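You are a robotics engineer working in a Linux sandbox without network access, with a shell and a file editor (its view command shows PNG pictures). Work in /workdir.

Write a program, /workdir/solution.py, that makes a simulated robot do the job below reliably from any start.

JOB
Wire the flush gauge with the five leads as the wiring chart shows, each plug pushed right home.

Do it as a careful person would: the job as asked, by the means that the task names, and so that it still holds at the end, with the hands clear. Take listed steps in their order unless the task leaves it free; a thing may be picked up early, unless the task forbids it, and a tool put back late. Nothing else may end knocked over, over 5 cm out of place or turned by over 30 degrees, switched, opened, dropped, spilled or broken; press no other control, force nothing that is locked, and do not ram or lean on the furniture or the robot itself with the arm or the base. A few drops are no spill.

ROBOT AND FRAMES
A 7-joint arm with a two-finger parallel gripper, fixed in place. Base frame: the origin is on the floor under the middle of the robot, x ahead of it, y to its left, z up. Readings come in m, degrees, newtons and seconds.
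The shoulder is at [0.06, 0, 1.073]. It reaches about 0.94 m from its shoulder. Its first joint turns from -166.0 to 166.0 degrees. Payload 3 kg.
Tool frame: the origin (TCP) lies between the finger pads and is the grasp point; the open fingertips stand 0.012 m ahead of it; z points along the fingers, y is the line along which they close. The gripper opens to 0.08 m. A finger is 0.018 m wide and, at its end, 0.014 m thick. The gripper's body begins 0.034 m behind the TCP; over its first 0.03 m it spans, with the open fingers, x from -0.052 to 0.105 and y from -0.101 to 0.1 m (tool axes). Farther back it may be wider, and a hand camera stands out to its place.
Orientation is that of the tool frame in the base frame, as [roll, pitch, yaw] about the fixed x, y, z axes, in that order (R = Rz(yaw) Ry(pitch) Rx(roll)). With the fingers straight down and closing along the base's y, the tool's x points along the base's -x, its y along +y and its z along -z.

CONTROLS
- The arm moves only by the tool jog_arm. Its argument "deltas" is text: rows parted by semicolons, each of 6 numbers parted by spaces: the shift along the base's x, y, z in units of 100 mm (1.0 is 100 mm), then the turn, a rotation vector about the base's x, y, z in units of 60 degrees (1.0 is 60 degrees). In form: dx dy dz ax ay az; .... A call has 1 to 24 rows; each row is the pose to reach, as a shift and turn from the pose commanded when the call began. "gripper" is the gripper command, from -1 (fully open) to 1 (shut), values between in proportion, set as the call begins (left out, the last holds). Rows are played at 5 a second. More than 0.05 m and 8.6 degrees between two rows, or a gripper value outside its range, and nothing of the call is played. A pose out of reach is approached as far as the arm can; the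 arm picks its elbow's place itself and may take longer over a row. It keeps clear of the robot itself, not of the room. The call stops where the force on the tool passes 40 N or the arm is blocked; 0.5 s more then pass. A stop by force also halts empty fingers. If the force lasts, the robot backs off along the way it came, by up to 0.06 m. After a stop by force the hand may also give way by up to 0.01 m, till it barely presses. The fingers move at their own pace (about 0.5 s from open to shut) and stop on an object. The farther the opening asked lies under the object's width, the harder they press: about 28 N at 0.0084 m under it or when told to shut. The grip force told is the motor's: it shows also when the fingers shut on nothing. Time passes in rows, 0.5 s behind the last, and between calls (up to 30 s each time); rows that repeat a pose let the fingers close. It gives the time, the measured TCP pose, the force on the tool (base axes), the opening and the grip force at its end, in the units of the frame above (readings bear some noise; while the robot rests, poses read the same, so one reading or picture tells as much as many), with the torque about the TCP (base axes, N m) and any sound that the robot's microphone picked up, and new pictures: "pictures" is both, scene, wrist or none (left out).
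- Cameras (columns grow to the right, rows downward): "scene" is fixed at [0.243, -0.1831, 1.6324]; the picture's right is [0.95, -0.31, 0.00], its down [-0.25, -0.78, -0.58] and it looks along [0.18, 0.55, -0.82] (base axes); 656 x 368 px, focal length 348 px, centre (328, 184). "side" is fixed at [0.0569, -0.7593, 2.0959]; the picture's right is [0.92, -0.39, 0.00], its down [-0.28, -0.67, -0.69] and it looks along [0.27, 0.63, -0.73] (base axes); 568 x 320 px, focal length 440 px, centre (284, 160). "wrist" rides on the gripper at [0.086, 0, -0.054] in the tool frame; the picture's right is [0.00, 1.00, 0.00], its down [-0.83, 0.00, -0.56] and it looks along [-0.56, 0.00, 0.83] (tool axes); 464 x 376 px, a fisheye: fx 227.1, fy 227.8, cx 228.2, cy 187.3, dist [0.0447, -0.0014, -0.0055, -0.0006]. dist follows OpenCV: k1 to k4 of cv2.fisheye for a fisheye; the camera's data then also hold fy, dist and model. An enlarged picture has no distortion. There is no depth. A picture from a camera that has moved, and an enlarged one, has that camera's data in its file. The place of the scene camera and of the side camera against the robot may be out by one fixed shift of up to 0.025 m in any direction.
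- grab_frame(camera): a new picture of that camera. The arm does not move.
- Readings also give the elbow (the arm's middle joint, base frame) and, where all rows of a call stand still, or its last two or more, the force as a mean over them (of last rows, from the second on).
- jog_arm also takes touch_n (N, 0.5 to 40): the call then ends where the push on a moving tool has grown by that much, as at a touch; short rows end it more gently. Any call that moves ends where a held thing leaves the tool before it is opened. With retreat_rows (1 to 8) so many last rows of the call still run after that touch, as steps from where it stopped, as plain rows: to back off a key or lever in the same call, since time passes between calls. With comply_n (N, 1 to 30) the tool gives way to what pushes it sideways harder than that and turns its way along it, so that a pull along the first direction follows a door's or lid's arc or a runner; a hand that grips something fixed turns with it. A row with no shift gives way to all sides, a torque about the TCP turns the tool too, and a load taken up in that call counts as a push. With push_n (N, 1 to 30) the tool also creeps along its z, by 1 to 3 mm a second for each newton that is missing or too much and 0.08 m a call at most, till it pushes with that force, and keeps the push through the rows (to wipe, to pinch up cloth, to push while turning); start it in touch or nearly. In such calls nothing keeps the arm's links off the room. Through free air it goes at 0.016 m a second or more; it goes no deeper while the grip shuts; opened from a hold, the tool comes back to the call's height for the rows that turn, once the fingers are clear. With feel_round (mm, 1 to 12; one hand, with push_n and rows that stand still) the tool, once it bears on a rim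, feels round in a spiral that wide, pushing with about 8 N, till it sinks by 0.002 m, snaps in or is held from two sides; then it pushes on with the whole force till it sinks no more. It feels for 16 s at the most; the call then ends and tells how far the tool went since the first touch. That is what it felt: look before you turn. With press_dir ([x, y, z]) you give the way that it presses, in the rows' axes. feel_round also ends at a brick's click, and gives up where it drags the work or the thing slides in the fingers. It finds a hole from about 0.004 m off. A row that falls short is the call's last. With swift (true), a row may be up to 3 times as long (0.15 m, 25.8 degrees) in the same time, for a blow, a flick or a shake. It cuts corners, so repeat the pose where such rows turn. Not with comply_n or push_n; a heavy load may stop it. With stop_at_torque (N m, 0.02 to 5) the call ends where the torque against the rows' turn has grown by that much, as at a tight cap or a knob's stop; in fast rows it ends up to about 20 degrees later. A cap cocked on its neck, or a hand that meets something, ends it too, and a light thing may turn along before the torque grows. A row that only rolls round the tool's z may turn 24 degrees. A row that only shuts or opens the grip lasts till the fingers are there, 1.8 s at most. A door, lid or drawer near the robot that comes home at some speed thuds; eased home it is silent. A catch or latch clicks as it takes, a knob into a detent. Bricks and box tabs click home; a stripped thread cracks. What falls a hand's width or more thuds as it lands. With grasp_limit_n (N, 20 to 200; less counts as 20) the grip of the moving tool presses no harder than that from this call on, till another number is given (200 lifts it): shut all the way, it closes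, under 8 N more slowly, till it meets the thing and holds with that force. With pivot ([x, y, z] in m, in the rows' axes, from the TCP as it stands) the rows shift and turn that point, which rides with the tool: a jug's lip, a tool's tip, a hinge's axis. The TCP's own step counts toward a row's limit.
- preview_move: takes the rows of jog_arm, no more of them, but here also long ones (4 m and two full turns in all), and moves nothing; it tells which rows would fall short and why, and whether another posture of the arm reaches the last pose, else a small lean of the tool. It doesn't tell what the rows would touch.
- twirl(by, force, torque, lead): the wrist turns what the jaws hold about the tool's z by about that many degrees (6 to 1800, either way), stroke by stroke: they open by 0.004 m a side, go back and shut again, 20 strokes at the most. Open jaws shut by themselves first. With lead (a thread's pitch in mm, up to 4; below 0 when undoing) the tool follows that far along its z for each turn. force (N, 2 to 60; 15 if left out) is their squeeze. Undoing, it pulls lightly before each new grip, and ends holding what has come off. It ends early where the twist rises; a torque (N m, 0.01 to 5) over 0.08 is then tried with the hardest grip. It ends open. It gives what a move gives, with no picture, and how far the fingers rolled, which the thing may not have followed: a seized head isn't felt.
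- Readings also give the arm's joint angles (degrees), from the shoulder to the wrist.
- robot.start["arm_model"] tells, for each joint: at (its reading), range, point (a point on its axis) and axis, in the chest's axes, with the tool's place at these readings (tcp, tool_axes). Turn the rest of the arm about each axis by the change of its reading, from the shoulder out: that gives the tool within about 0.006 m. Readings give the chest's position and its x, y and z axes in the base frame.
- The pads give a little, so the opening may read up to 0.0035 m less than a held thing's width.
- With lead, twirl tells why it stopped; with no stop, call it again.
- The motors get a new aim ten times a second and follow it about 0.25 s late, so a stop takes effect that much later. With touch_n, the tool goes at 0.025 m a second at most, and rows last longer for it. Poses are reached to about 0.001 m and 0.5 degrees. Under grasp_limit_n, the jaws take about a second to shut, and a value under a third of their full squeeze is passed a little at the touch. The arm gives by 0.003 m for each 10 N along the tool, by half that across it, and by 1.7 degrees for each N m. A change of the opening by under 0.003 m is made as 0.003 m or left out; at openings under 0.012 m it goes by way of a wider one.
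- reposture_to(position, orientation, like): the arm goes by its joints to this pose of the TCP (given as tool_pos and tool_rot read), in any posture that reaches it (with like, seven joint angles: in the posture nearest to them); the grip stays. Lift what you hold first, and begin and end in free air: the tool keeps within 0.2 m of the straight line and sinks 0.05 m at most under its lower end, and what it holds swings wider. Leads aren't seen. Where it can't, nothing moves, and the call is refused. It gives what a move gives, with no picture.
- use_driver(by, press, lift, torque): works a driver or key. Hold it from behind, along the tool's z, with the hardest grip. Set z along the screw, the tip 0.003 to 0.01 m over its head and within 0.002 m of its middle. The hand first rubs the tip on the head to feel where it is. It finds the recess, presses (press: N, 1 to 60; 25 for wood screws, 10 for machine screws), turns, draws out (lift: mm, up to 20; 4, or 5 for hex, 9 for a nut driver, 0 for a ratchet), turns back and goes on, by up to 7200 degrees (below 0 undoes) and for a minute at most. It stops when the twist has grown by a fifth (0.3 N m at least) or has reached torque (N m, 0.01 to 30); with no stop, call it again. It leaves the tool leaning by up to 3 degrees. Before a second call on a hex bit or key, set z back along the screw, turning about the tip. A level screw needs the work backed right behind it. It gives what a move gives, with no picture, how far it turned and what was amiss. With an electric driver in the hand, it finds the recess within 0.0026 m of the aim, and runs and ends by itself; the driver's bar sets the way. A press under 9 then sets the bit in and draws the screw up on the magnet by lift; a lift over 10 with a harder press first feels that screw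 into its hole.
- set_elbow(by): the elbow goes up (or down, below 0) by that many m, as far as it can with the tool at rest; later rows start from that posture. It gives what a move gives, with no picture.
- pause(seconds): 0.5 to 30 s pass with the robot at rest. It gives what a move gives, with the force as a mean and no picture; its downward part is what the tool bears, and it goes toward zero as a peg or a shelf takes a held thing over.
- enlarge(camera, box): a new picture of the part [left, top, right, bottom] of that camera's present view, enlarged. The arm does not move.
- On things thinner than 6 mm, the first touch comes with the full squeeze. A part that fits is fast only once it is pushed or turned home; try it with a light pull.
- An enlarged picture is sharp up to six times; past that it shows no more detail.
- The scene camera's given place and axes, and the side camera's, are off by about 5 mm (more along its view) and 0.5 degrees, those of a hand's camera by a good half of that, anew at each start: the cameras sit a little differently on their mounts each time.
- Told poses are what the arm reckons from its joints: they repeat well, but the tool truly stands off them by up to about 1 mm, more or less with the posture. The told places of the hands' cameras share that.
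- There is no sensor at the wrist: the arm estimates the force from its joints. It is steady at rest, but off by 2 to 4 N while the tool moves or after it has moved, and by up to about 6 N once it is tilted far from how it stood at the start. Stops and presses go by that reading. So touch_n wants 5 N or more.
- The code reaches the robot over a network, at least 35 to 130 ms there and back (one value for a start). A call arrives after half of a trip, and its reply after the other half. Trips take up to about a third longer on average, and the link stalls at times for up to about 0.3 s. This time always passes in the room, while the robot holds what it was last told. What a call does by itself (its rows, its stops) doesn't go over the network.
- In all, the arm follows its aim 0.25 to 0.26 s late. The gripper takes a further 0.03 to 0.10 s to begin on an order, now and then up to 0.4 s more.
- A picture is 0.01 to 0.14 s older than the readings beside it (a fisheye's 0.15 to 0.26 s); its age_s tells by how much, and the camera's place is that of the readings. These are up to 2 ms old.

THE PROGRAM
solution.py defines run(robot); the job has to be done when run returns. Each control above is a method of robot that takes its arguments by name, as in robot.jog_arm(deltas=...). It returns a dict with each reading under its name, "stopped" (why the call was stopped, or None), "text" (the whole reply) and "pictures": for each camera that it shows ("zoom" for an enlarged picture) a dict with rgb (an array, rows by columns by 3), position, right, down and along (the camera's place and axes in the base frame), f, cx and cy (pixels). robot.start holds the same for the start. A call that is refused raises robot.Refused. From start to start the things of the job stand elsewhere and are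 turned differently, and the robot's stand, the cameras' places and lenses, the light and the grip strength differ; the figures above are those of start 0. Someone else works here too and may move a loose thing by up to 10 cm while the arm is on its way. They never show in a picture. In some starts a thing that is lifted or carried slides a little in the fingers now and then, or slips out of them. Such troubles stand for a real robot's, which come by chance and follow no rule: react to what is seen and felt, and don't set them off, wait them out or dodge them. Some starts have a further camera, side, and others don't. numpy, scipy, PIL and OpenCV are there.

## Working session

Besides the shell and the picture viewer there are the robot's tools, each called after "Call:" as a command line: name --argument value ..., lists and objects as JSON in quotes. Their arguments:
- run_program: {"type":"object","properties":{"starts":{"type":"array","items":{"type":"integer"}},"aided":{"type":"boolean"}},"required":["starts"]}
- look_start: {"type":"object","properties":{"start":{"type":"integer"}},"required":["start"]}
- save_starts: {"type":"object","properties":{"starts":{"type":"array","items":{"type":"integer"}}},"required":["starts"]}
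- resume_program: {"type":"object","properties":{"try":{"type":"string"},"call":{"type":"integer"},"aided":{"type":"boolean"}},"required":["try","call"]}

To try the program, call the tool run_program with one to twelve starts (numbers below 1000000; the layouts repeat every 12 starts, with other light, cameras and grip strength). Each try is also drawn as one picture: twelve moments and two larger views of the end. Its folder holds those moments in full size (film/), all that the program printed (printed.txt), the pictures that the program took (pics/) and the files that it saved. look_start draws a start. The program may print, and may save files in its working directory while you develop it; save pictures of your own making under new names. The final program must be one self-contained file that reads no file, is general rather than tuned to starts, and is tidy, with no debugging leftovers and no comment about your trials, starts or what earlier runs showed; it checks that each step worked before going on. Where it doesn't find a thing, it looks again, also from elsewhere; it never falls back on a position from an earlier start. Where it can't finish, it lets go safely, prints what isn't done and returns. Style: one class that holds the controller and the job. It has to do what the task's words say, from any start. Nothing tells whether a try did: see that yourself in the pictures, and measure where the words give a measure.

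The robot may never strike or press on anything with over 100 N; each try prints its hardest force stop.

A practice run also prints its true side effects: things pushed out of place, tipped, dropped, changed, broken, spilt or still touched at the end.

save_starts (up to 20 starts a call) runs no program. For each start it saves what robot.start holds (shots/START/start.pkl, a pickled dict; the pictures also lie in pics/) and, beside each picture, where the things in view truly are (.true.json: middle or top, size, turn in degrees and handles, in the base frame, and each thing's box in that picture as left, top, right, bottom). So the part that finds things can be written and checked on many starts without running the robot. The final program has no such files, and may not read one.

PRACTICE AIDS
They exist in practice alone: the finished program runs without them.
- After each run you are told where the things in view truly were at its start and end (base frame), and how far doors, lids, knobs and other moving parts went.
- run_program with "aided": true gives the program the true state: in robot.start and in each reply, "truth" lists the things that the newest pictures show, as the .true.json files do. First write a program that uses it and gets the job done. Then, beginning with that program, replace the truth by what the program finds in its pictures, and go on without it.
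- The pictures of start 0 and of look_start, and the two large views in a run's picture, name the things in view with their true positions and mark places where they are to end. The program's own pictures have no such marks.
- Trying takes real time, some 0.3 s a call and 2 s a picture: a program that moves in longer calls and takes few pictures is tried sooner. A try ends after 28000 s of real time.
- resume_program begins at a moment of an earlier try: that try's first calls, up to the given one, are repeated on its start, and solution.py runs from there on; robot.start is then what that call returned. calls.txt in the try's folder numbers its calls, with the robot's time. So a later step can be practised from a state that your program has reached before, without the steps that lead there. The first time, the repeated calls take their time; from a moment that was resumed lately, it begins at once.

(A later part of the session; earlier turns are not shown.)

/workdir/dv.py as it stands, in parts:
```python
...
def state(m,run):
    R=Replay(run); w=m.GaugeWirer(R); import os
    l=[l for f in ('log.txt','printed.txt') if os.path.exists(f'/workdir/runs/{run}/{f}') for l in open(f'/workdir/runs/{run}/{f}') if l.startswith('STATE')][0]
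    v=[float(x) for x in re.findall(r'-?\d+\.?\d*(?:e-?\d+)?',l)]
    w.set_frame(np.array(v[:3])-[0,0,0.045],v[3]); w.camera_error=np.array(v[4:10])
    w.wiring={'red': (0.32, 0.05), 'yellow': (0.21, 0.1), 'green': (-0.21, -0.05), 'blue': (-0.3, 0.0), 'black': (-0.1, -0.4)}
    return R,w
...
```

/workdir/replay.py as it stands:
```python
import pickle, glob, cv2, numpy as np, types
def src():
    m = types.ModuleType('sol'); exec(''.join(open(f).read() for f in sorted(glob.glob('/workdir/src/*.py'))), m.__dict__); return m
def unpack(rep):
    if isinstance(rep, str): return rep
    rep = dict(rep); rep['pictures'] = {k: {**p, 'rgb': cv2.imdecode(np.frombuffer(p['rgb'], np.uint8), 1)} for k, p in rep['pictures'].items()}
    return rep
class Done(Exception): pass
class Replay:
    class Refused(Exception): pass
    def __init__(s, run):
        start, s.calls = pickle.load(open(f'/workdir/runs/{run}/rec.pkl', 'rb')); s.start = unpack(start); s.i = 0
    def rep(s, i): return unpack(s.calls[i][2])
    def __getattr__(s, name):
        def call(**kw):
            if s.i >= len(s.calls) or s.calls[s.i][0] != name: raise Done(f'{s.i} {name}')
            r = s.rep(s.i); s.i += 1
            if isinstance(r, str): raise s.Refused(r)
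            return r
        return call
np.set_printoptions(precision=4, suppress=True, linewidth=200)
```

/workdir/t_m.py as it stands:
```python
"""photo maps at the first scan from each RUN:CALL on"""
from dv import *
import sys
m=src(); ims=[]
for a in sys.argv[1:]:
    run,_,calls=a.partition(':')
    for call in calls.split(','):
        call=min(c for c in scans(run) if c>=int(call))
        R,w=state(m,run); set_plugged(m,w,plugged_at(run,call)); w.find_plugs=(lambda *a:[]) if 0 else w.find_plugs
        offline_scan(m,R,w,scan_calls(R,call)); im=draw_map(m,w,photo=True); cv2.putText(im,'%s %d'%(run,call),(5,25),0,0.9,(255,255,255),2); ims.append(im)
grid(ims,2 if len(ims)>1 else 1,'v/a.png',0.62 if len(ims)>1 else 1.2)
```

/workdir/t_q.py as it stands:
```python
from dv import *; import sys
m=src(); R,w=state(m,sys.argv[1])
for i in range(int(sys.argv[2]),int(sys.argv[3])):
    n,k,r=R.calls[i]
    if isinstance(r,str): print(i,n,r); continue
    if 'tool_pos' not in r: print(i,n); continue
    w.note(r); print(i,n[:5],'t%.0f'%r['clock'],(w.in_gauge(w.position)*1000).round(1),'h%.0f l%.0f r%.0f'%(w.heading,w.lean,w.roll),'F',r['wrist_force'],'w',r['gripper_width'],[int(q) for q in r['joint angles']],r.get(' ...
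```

```bash
cd /workdir; cat > lgs.sh <<'E'
for d in runs/$1_start*; do r=$(basename $d); echo == $r; python lg.py $r | grep -v "push 0.00[5-9]\|drag_goal\| work$" | sed 's/ o[0-9]* ->/ >/; s/connect/c/; s/draw_out landing/L/; s/<G//; s/ t[0-9]* / /' | cut -c1-170 | awk '/^#[0-9]+ (c|L) /{printf "%s | ", $0; n=1; next} {if(n)print ""; n=0; print} END{if(n)print ""}'; done
E
sh lgs.sh 034
```

```text
== 034_start26
#41 drag blue (-43,164,12) h90 l0 >None>
#72 drag black (-96,60,14) h120 l-18 >None>
#99 c black (-173,135,17) h80 l0 >-0> | #114 L (-190,-540,7) | #143 c black (-181,-520,17) h-90 l28 >-0> | #178 c green (-185,208,16) h90 l14 >-0.05> | #193 L (-190,-490,7) | 
! #205 (-24,-50,50) h1 l12 F[-1, 0, 0.6] w0.0139 stopped in row 5: it sank and bears again, or is held from two sides
#207 push 0.0017
#213 scan plugged 3 MISSED blu(-28,-57,8) h17 t90
#226 c green (-187,-473,16) h-90 l14 >-0.21> | 
#249 scan plugged 4 MISSED blu(-28,-57,8) h17 t90
#262 c blue (-177,316,16) h60 l14 >0> | #277 L (-200,-440,7) | #305 c blue (-201,-431,15) h-90 l7 >-0> | #341 c yellow (-250,234,16) h90 l14 >0.21> | #356 L (-140,-180,7) | #384 c yellow (-150,-174,16) h-95 l14 >0> | #420 c red (-286,424,16) h90 l21 >0.32 r12> | #437 L (-220,-10,7) | #464 c red (-229,5,16) h-85 l14 >0.05> | 
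#499 gap -0 1.0
== 034_start29
#41 drag blue (-57,-165,12) h90 l0 >None>
#72 drag blue (-100,188,12) h75 l0 >None>
#101 c black (-136,329,16) h85 l14 >-0> | #116 L (-130,-550,7) | 
#145 replug black (-20,-100,54) h-0 l15 >-0>
! #152 (-48,-99,54) h0 l15 F[1, 0, 1.2] w0.0182 pop
#153 L (-220,-530,7) | 
#164 push 0.0002
#182 c black (-218,-510,17) h-95 l28 >-0> | #220 c green (-141,-298,16) h-0 l14 >-0.05> | #235 L (-190,-490,7) | #263 c green (-180,-478,16) h-95 l14 >-0.21> | 
#299 drag blue (-120,-263,12) h60 l0 >None>
#330 c blue (-128,-297,16) h60 l14 >-0> | #345 L (-150,10,7) | 
#356 push 0.0032
#358 push 0.0048
#375 c blue (-142,-0,16) h90 l14 >0> | #411 c red (-266,229,16) h90 l21 >0.32 r12> | #426 L (-190,-0,7) | #453 c red (-189,4,16) h265 l14 >0.05> | 
#490 drag yellow (-224,-44,12) h105 l0 >None>
#518 c yellow (-232,-7,16) h-85 l14 >0.21> | #533 L (-190,-170,7) | #562 c yellow (-198,-180,17) h-80 l0 >0> | 
#584 push 0.0027
#586 push 0.0046
#593 gap 0.32 1.5
== 034_start33
#41 drag black (-58,-320,14) h-45 l18 >None>
#69 c black (-106,-315,16) h-40 l14 >-0> | #84 L (-210,-540,7) | 
! #95 (-24,-100,51) h1 l13 F[-1, -0, 0.5] w0.0181 stopped in row 5: it sank and bears again, or is held from two sides
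#114 c black (-207,-510,17) h-100 l28 >-0> | 
! #129 (-71,-410,106) h-10 l28 F[0, -1, -1.1] w0.0181 OUT OF REACH
#129 carry TROUBLE what was held did not get to its place | at (-71,-410,106) w0.0181
! #130 (-82,-414,105) h-10 l27 F[2, 0, -1.3] w0.0181 OUT OF REACH
#130 carry TROUBLE what was held did not get to its place | at (-82,-414,105) w0.0181
! REFUSED reposture_to it found no way there; nothing moved
! #133 (-142,-450,138) h-10 l27 F[2, 0, -0.1] w0.018 OUT OF REACH
#133 carry TROUBLE what was held did not get to its place | at (-142,-450,138) w0.018
! REFUSED reposture_to it found no way there; nothing moved
#154 drag black (-184,-440,12) h-15 l0 >None>
#181 drag black (-186,-480,12) h-30 l0 >None>
#208 drag black (-216,-493,12) h120 l0 >None>
#235 c black (-129,-485,17) h-50 l28 >-0> | #270 c green (-144,306,15) h90 l7 >-0.05> | #285 L (-210,-490,7) | #314 c green (-210,-447,15) h-100 l7 >-0.21> | #350 c yellow (-167,403,16) h85 l14 >0.21> | #365 L (-130,-180,7) | 
#393 replug yellow (-19,210,53) h-0 l14 >0.21>
! #400 (-47,210,52) h-0 l14 F[2, 0, -0.8] w0.0136 pop
#401 L (-220,10,7) | #429 c yellow (-211,-19,17) h-70 l28 >0> | 
! REFUSED reposture_to it found no way there; nothing moved
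#429 aim TROUBLE the arm cannot make the grasp | at (-164,-15,220) w0.0227
#450 c yellow (-211,-22,17) h-70 l0 >0> | #485 c blue (-163,228,16) h95 l14 >0> | #500 L (-190,-440,7) | #529 c blue (-190,-439,15) h-85 l7 >-0> | #565 c red (-265,251,16) h85 l14 >0.32> | #580 L (-220,20,7) | #607 c red (-245,38,16) h-80 l14 >0.05> | 
! REFUSED reposture_to it found no way there; nothing moved
#607 aim TROUBLE the arm cannot make the grasp | at (-199,42,220) w0.0227
#628 c red (-245,40,16) h-80 l14 >0.05> | 
! REFUSED reposture_to it found no way there; nothing moved
#628 aim TROUBLE the arm cannot make the grasp | at (-200,44,220) w0.0427
#649 c red (-245,39,16) h-80 l14 >0.05> | 
! REFUSED reposture_to it found no way there; nothing moved
#649 aim TROUBLE the arm cannot make the grasp | at (-199,43,220) w0.0627
#670 drag red (-251,76,12) h90 l0 >None>
#698 c red (-168,150,16) h-50 l14 >0.05> | 
== 034_start34
#41 drag black (-30,-164,12) h90 l0 >None>
#67 c black (-187,-206,16) h-85 l14 >-0> | #82 L (-180,-540,7) | #111 c black (-164,-491,17) h-85 l28 >-0> | 
#129 push 0.0002
#147 c blue (-126,-291,15) h-90 l7 >-0> | #162 L (-210,90,7) | #190 c blue (-208,94,16) h85 l14 >0> | #225 c yellow (-219,419,16) h105 l14 >0.21> | 
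! REFUSED reposture_to it found no way there; nothing moved
#237 L (-160,-200,7) | #265 c yellow (-161,-203,16) h-85 l14 >0> | #301 c green (-117,-437,16) h-95 l14 >-0.05> | #316 L (-160,-490,7) | #345 c green (-160,-491,15) h-90 l7 >-0.21> | #381 c red (-296,348,16) h90 l14 >0.32 r12> | #396 L (-220,-0,7) | #423 c red (-219,10,16) h270 l14 >0.05> | 
== 034_start36
#41 drag green (-105,-380,12) h90 l0 >None>
#68 c green (-149,-409,16) h-95 l14 >-0.05> | #85 L (-140,-490,7) | #114 c green (-146,-484,16) h-95 l14 >-0.21> | 
#150 drag blue (-105,20,12) h90 l0 >None>
#177 c black (-132,-322,16) h-105 l14 >-0> | 
! #193 (-132,-323,105) h-103 l14 F[-0, -0, 1.2] w0 stopped in row 3: the held thing left the tool thud
#192 hoist TROUBLE the fingers do not hold what they should | at (-132,-323,105) w0.0
#209 c black (-135,-343,16) h-100 l14 >-0> | #224 L (-140,-480,7) | #253 c black (-136,-444,17) h-75 l28 >-0> | #288 c blue (-150,41,16) h95 l14 >0> | #303 L (-140,-450,7) | #331 c blue (-141,-460,16) h-90 l14 >-0> | #366 c yellow (-232,330,16) h90 l14 >0.21> | #381 L (-140,-160,7) | #408 c yellow (-143,-166,16) h-90 l14 >0> | #444 c red (-289,242,16) h90 l21 >0.32 r12> | #459 L (-220,-0,7) | #486 c red (-221,7,16) h265 l14 >0.05> | 
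#513 gap 0.32 1.6
#525 gap -0 1.0
== 034_start39
#41 drag black (-66,-277,12) h105 l0 >None>
#69 c black (-120,-415,16) h-40 l14 >-0> | #84 L (-210,-540,7) | #112 c black (-202,-535,17) h-90 l28 >-0> | 
! #134 (-23,-399,200) h0 l28 F[0, 1, 1.1] w0.0274 OUT OF REACH
#147 c blue (-119,-328,16) h-90 l14 >0> | #162 L (-220,-430,7) | #191 c blue (-221,-419,16) h-90 l14 >-0> | #227 c green (-168,-410,16) h-85 l14 >-0.05> | #242 L (-210,-490,7) | #271 c green (-202,-457,16) h-80 l14 >-0.21> | #306 c yellow (-245,302,16) h100 l14 >0.21> | #321 L (-140,-170,7) | #349 c yellow (-151,-221,20) h-80 l28 >0> | #385 c red (-297,248,16) h90 l14 >0.32 r12> | #400 L (-220,10,7) | 
! #410 (-24,320,51) h-2 l15 F[-2, -0, 0.3] w0.0137 stopped in row 5: it sank and bears again, or is held from two sides
#429 c red (-220,24,16) h-90 l14 >0.05> | 
== 034_start47
#41 c black (-125,-425,16) h-95 l14 >-0> | #56 L (-210,-540,7) | 
#68 push 0.0002002
#86 c black (-210,-526,17) h-90 l28 >-0> | #122 c blue (-185,239,17) h120 l0 >0> | #140 L (-210,-440,7) | #168 c blue (-217,-402,16) h-100 l14 >-0> | #204 c green (-141,331,16) h85 l14 >-0.05> | #219 L (-210,-490,7) | #248 c green (-209,-478,16) h-90 l14 >-0.21> | #284 c yellow (-225,454,16) h85 l21 >0.21> | #299 L (-150,-180,7) | #327 c yellow (-150,-181,16) h-90 l14 >0> | #362 c red (-187,377,16) h80 l14 >0.05> | #377 L (-220,-390,7) | #405 c red (-215,-377,16) h-90 l21 >0.32 r12> | 
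== 034_start92
#41 drag black (-24,164,12) h90 l0 >None>
#73 c black (-224,218,16) h90 l14 >-0> | #88 L (-170,-540,7) | #117 c black (-168,-542,17) h-90 l28 >-0> | 
! #133 (-55,-400,70) h0 l28 F[0, 1, 0.1] w0.0182 OUT OF REACH
#152 c blue (-143,184,16) h95 l14 >0> | #167 L (-140,-320,7) | #195 c blue (-151,-308,16) h-90 l14 >-0> | #231 c green (-168,332,16) h90 l14 >-0.05> | #246 L (-160,-490,7) | #275 c green (-147,-481,16) h-95 l14 >-0.21> | #311 c yellow (-264,342,17) h90 l0 >0.21> | #326 L (-140,-180,7) | #354 c yellow (-150,-172,16) h-95 l14 >0> | #390 c red (-230,412,16) h85 l14 >0.32 r12> | #405 L (-220,20,7) | #432 c red (-189,43,16) h-70 l14 >0.05> | 
```

```bash
cd /workdir; python t_q.py 034_start33 122 142; python t_q.py 034_start92 130 139;  python t_q.py 034_start39 127 135; python lg.py 034_start92 432 480 f; python lg.py 034_start29 132 145 f;  python lg.py 034_start33 380 393 f; python - <<'E'
from dv import *
m=src(); R,w=state(m,'034_start92')
for i,(n,k,r) in enumerate(R.calls):
    if i>450 and isinstance(r,dict):
        for t in r.get('truth') or []:
            if t['name']=='red plug' and abs(t['centre'][1]-0.39)<0.01: print(i,t['centre'],t['yaw'],t['tilt'],t.get('size'))
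E
python t_m.py 034_start29:130 034_start33:378,141,594
```

```text
122 jog_a t272 [-207.5 -509.5   67.2] h-100 l28 r0 F [0.7, 0.3, 0.3] w 0.0271 [-149, -30, 111, 158, -48, -2, 116]   
123 pause t274 [-207.4 -509.5   67.4] h-100 l28 r0 F [0.8, 0.4, 0.3] w 0.0271 [-149, -30, 111, 158, -48, -2, 116]   
124 enlarge
125 jog_a t276 [-207.8 -509.2   66.4] h-97 l28 r-0 F [0.6, 0.0, 0.4] w 0.0271 [-149, -31, 111, 158, -49, -5, 115]   
126 jog_a t279 [-208.6 -509.9   24.6] h-97 l28 r-0 F [3.1, 0.7, 0.8] w 0.0271 [-155, -40, 123, 158, -27, -13, 102]   
127 jog_a t281 [-208.3 -509.9   17.1] h-97 l28 r-0 F [2.0, -0.8, 1.0] w 0.0271 [-157, -42, 125, 157, -27, -14, 103]   
128 jog_a t282 [-208.4 -509.8   17.1] h-97 l28 r0 F [1.5, -0.5, 0.5] w 0.0181 [-157, -42, 125, 157, -27, -15, 103]   
129 jog_a t286 [ -71.  -410.   106.4] h-10 l28 r-1 F [0.9, -1.1, -1.1] w 0.0181 [-163, -26, 127, 150, -62, -32, 47]   ['n: row 19 (row 19: joint 1, 6 at its end (1 is at the shoulder); short by 0.005 m and 3.0 degrees)']
130 jog_a t288 [ -82.1 -414.5  105.8] h-10 l27 r-1 F [2.8, 0.7, -1.3] w 0.0181 [-163, -25, 125, 151, -63, -32, 46]   ['n: row 3 (row 3: joint 1, 6 at its end (1 is at the shoulder); short by 0.014 m and 1.0 degrees)']
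131 jog_a t289 [ -82.2 -415.5  220.1] h-10 l28 r-1 F [1.0, 0.1, 0.3] w 0.018 [-133, -10, 94, 137, -124, -26, 105]   
132 reposture_to it found no way there; nothing moved
133 jog_a t292 [-142.9 -450.6  138. ] h-10 l27 r-1 F [2.3, 0.8, -0.1] w 0.018 [-163, -18, 112, 155, -76, -33, 46]   ['n: row 8 (row 8: joint 1, 6 at its end (1 is at the shoulder); short by 0.023 m and 0.0 degrees)']
134 jog_a t293 [-142.9 -450.3  220.2] h-10 l27 r-0 F [2.1, 0.0, -2.1] w 0.018 [-119, -8, 69, 144, -121, -28, 91]   
135 reposture_to it found no way there; nothing moved
136 jog_a t299 [-143.2 -450.   102.3] h-10 l27 r-1 F [0.8, 1.0, -0.7] w 0.018 [-102, 24, 53, 145, -134, 1, 89]   
137 jog_a t303 [-142.2 -450.2   25.2] h-10 l27 r0 F [1.5, 1.2, 0.2] w 0.0181 [-101, 43, 48, 142, -141, 13, 84]   
138 jog_a t305 [-142.9 -450.9   17.1] h-11 l27 r-0 F [1.6, 0.4, 1.0] w 0.018 [-101, 45, 48, 142, -142, 15, 85]   
139 jog_a t306 [-142.8 -450.9   17.1] h-11 l27 r-0 F [1.6, 0.4, 1.0] w 0.038 [-101, 45, 48, 142, -142, 15, 85]   
140 jog_a t308 [-143.4 -450.8   66.7] h-11 l27 r-0 F [0.8, 0.9, -1.6] w 0.038 [-103, 34, 52, 144, -135, 8, 84]   
141 jog_a t310 [-143.3 -450.8  219.9] h-11 l27 r-0 F [1.2, 0.2, -0.4] w 0.038 [-94, -3, 46, 141, -132, -25, 102]   
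130 jog_a t277 [-168.5 -540.7   15.9] h-90 l28 r0 F [0.5, 1.8, -1.2] w 0.0273 [-143, -42, 123, 157, -34, -12, 113]   
131 jog_a t279 [-168.6 -540.7   15.9] h-90 l28 r0 F [0.6, 1.9, -1.2] w 0.0182 [-143, -42, 123, 157, -34, -12, 113]   
132 jog_a t284 [ -55.9 -400.4   70.7] h0 l28 r-0 F [0.0, 1.3, 0.1] w 0.0182 [-163, -25, 147, 156, -35, -32, 25]   
133 jog_a t285 [ -55.9 -400.4   70.8] h0 l28 r-0 F [0.0, 1.3, 0.1] w 0.0182 [-163, -25, 147, 156, -35, -32, 25]   ['n: row 1 (row 1: joint 1, 6 at its end (1 is at the shoulder); short by 0.01 m and 1.0 degrees)']
134 jog_a t290 [ -38.  -399.5   56.4] h-0 l28 r0 F [0.0, 1.1, -1.1] w 0.0182 [-164, -29, 148, 152, -37, -32, 29]  stopped in row 19: the force on the tool chan 
135 jog_a t295 [ -28.8 -400.6   56.3] h-0 l26 r-0 F [-1.7, 1.1, -1.5] w 0.0182 [-164, -29, 147, 149, -44, -28, 35] snap stopped in row 5: it sank and bears again, or 
136 jog_a t296 [ -28.8 -400.6   56.4] h-0 l26 r-0 F [-0.6, 1.5, -0.6] w 0.0269 [-164, -29, 147, 149, -44, -28, 35]   
137 jog_a t297 [ -30.1 -400.8   56.4] h-0 l26 r-0 F [0.0, 1.5, -1.0] w 0.0269 [-164, -29, 147, 149, -43, -28, 35]   
138 jog_a t299 [ -30.1 -401.   106.1] h-0 l26 r-0 F [1.0, 0.0, -1.2] w 0.0269 [-162, -19, 142, 149, -61, -21, 47]   
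127 jog_a t274 [ -56.9 -399.7   70.1] h0 l28 r0 F [-1.5, 1.3, 1.3] w 0.0181 [-8, 36, -23, 123, -79, -25, 60]   
128 jog_a t275 [ -56.2 -400.4   55.4] h-0 l28 r-0 F [-0.1, 0.8, 1.5] w 0.0181 [-8, 37, -22, 124, -73, -25, 54]   
129 jog_a t279 [ -34.2 -399.8   55.8] h0 l28 r-0 F [-6.7, 1.1, 0.9] w 0.0181 [-12, 39, -17, 117, -85, -22, 65]   
130 jog_a t282 [ -27.6 -399.5   55.9] h0 l28 r-0 F [-22.1, 2.0, 3.3] w 0.0181 [-12, 40, -18, 113, -92, -22, 73] snap  
131 jog_a t284 [ -27.6 -399.5   55.9] h0 l28 r-0 F [1.2, 0.4, 0.3] w 0.0274 [-12, 40, -18, 114, -91, -22, 73]   
132 jog_a t285 [ -24.  -400.7   56. ] h0 l28 r-0 F [-12.5, 5.1, -3.8] w 0.0274 [-13, 39, -16, 115, -86, -21, 67]   
133 jog_a t287 [ -23.2 -399.9  105.4] h0 l28 r0 F [0.2, 1.4, 0.4] w 0.0274 [-4, 37, -26, 110, -105, -27, 91]   
134 jog_a t288 [ -23.7 -399.8  200.2] h0 l28 r0 F [0.1, 1.0, 1.1] w 0.0274 [-1, 28, -28, 103, -131, -33, 118]   ['n: row 4 (row 4: joint 6, 7 at its end (1 is at the shoulder); short by 0.02 m and 0.0 degrees)']
#432 t1010 CHOICE connect red <G(-189,43,16) h-70 l14 o23 ->0.05>
#432-437 t1017 side_view h20 l14
#441-443 t1026 sight <red(-188.2,40.6,7.4) h-67.9 p0.7 s0.79> from <red(-188.0,40.0,7.2) h-70.0 s0.94> TRUE red(-188,41,8) h-67 t90
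#443-447 t1034 take at (-189.2,43.4,15.7) F[-0.5, 1.2, -0.5] w0.0136
! #449 (-29.5,49.3,53.4) h0 l13 F[-2.4, -0.1, -0.9] w0.0136 TOUCH
! #450 (-19.9,49.1,54.0) h0 l12 F[-3.0, 1.2, -1.3] w0.0136 stopped in row 5: it sank and bears again, or is held from two sides snap
#449-451 t1047 insert True at (-19.9,49.1,54.0) F[-3.0, 1.2, -1.3] w0.0136
#454-477 t1074 scan plugged 10
#132-145 t311 scan bla(-130,-468,-175) blu(-137,-200,75) blu(-70,-265,105) gre(-169,-227,145) gre(-118,-299,65) red(-245,-359,-90) red(-266,236,90) yel(-203,-124,-75) yel(-207,465,90) plugged 1
#145 t311 CHOICE replug black <G(-20,-100,54) h-0 l15 o28 ->-0.1>
#380-393 t845 scan blu(-164,240,95) blu(-155,-354,-90) red(-282,-338,-95) red(-264,257,90) yel(-129,-250,-80) plugged 5
#393 t845 CHOICE replug yellow <G(-19,210,53) h-0 l14 o23 ->0.21>
451 [0.536, 0.39, 0.786] -101.0 89 [0.015, 0.015, 0.056]
452 [0.536, 0.39, 0.786] -101.0 89 [0.015, 0.015, 0.056]
453 [0.536, 0.39, 0.786] -101.0 89 [0.015, 0.015, 0.056]
454 [0.536, 0.39, 0.786] -101.0 89 [0.015, 0.015, 0.056]
455 [0.536, 0.39, 0.786] -101.0 89 [0.015, 0.015, 0.056]
456 [0.536, 0.39, 0.786] -101.0 89 [0.015, 0.015, 0.056]
457 [0.536, 0.39, 0.786] -101.0 89 [0.015, 0.015, 0.056]
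458 [0.536, 0.39, 0.786] -101.0 89 [0.015, 0.015, 0.056]
459 [0.536, 0.39, 0.786] -101.0 89 [0.015, 0.015, 0.056]
460 [0.536, 0.39, 0.786] -101.0 89 [0.015, 0.015, 0.056]
461 [0.536, 0.39, 0.786] -101.0 89 [0.015, 0.015, 0.056]
462 [0.536, 0.39, 0.786] -101.0 89 [0.015, 0.015, 0.056]
463 [0.536, 0.39, 0.786] -101.0 89 [0.015, 0.015, 0.056]
464 [0.536, 0.39, 0.786] -101.0 89 [0.015, 0.015, 0.056]
465 [0.536, 0.39, 0.786] -101.0 89 [0.015, 0.015, 0.056]
466 [0.536, 0.39, 0.786] -101.0 89 [0.015, 0.015, 0.056]
467 [0.536, 0.39, 0.786] -101.0 89 [0.015, 0.015, 0.056]
468 [0.536, 0.39, 0.786] -101.0 89 [0.015, 0.015, 0.056]
469 [0.536, 0.39, 0.786] -101.0 89 [0.015, 0.015, 0.056]
470 [0.536, 0.39, 0.786] -101.0 89 [0.015, 0.015, 0.056]
471 [0.536, 0.39, 0.786] -101.0 89 [0.015, 0.015, 0.056]
472 [0.536, 0.39, 0.786] -101.0 89 [0.015, 0.015, 0.056]
473 [0.536, 0.39, 0.786] -101.0 89 [0.015, 0.015, 0.056]
474 [0.536, 0.39, 0.786] -101.0 89 [0.015, 0.015, 0.056]
475 [0.536, 0.39, 0.786] -101.0 89 [0.015, 0.015, 0.056]
476 [0.536, 0.39, 0.786] -101.0 89 [0.015, 0.015, 0.056]
```

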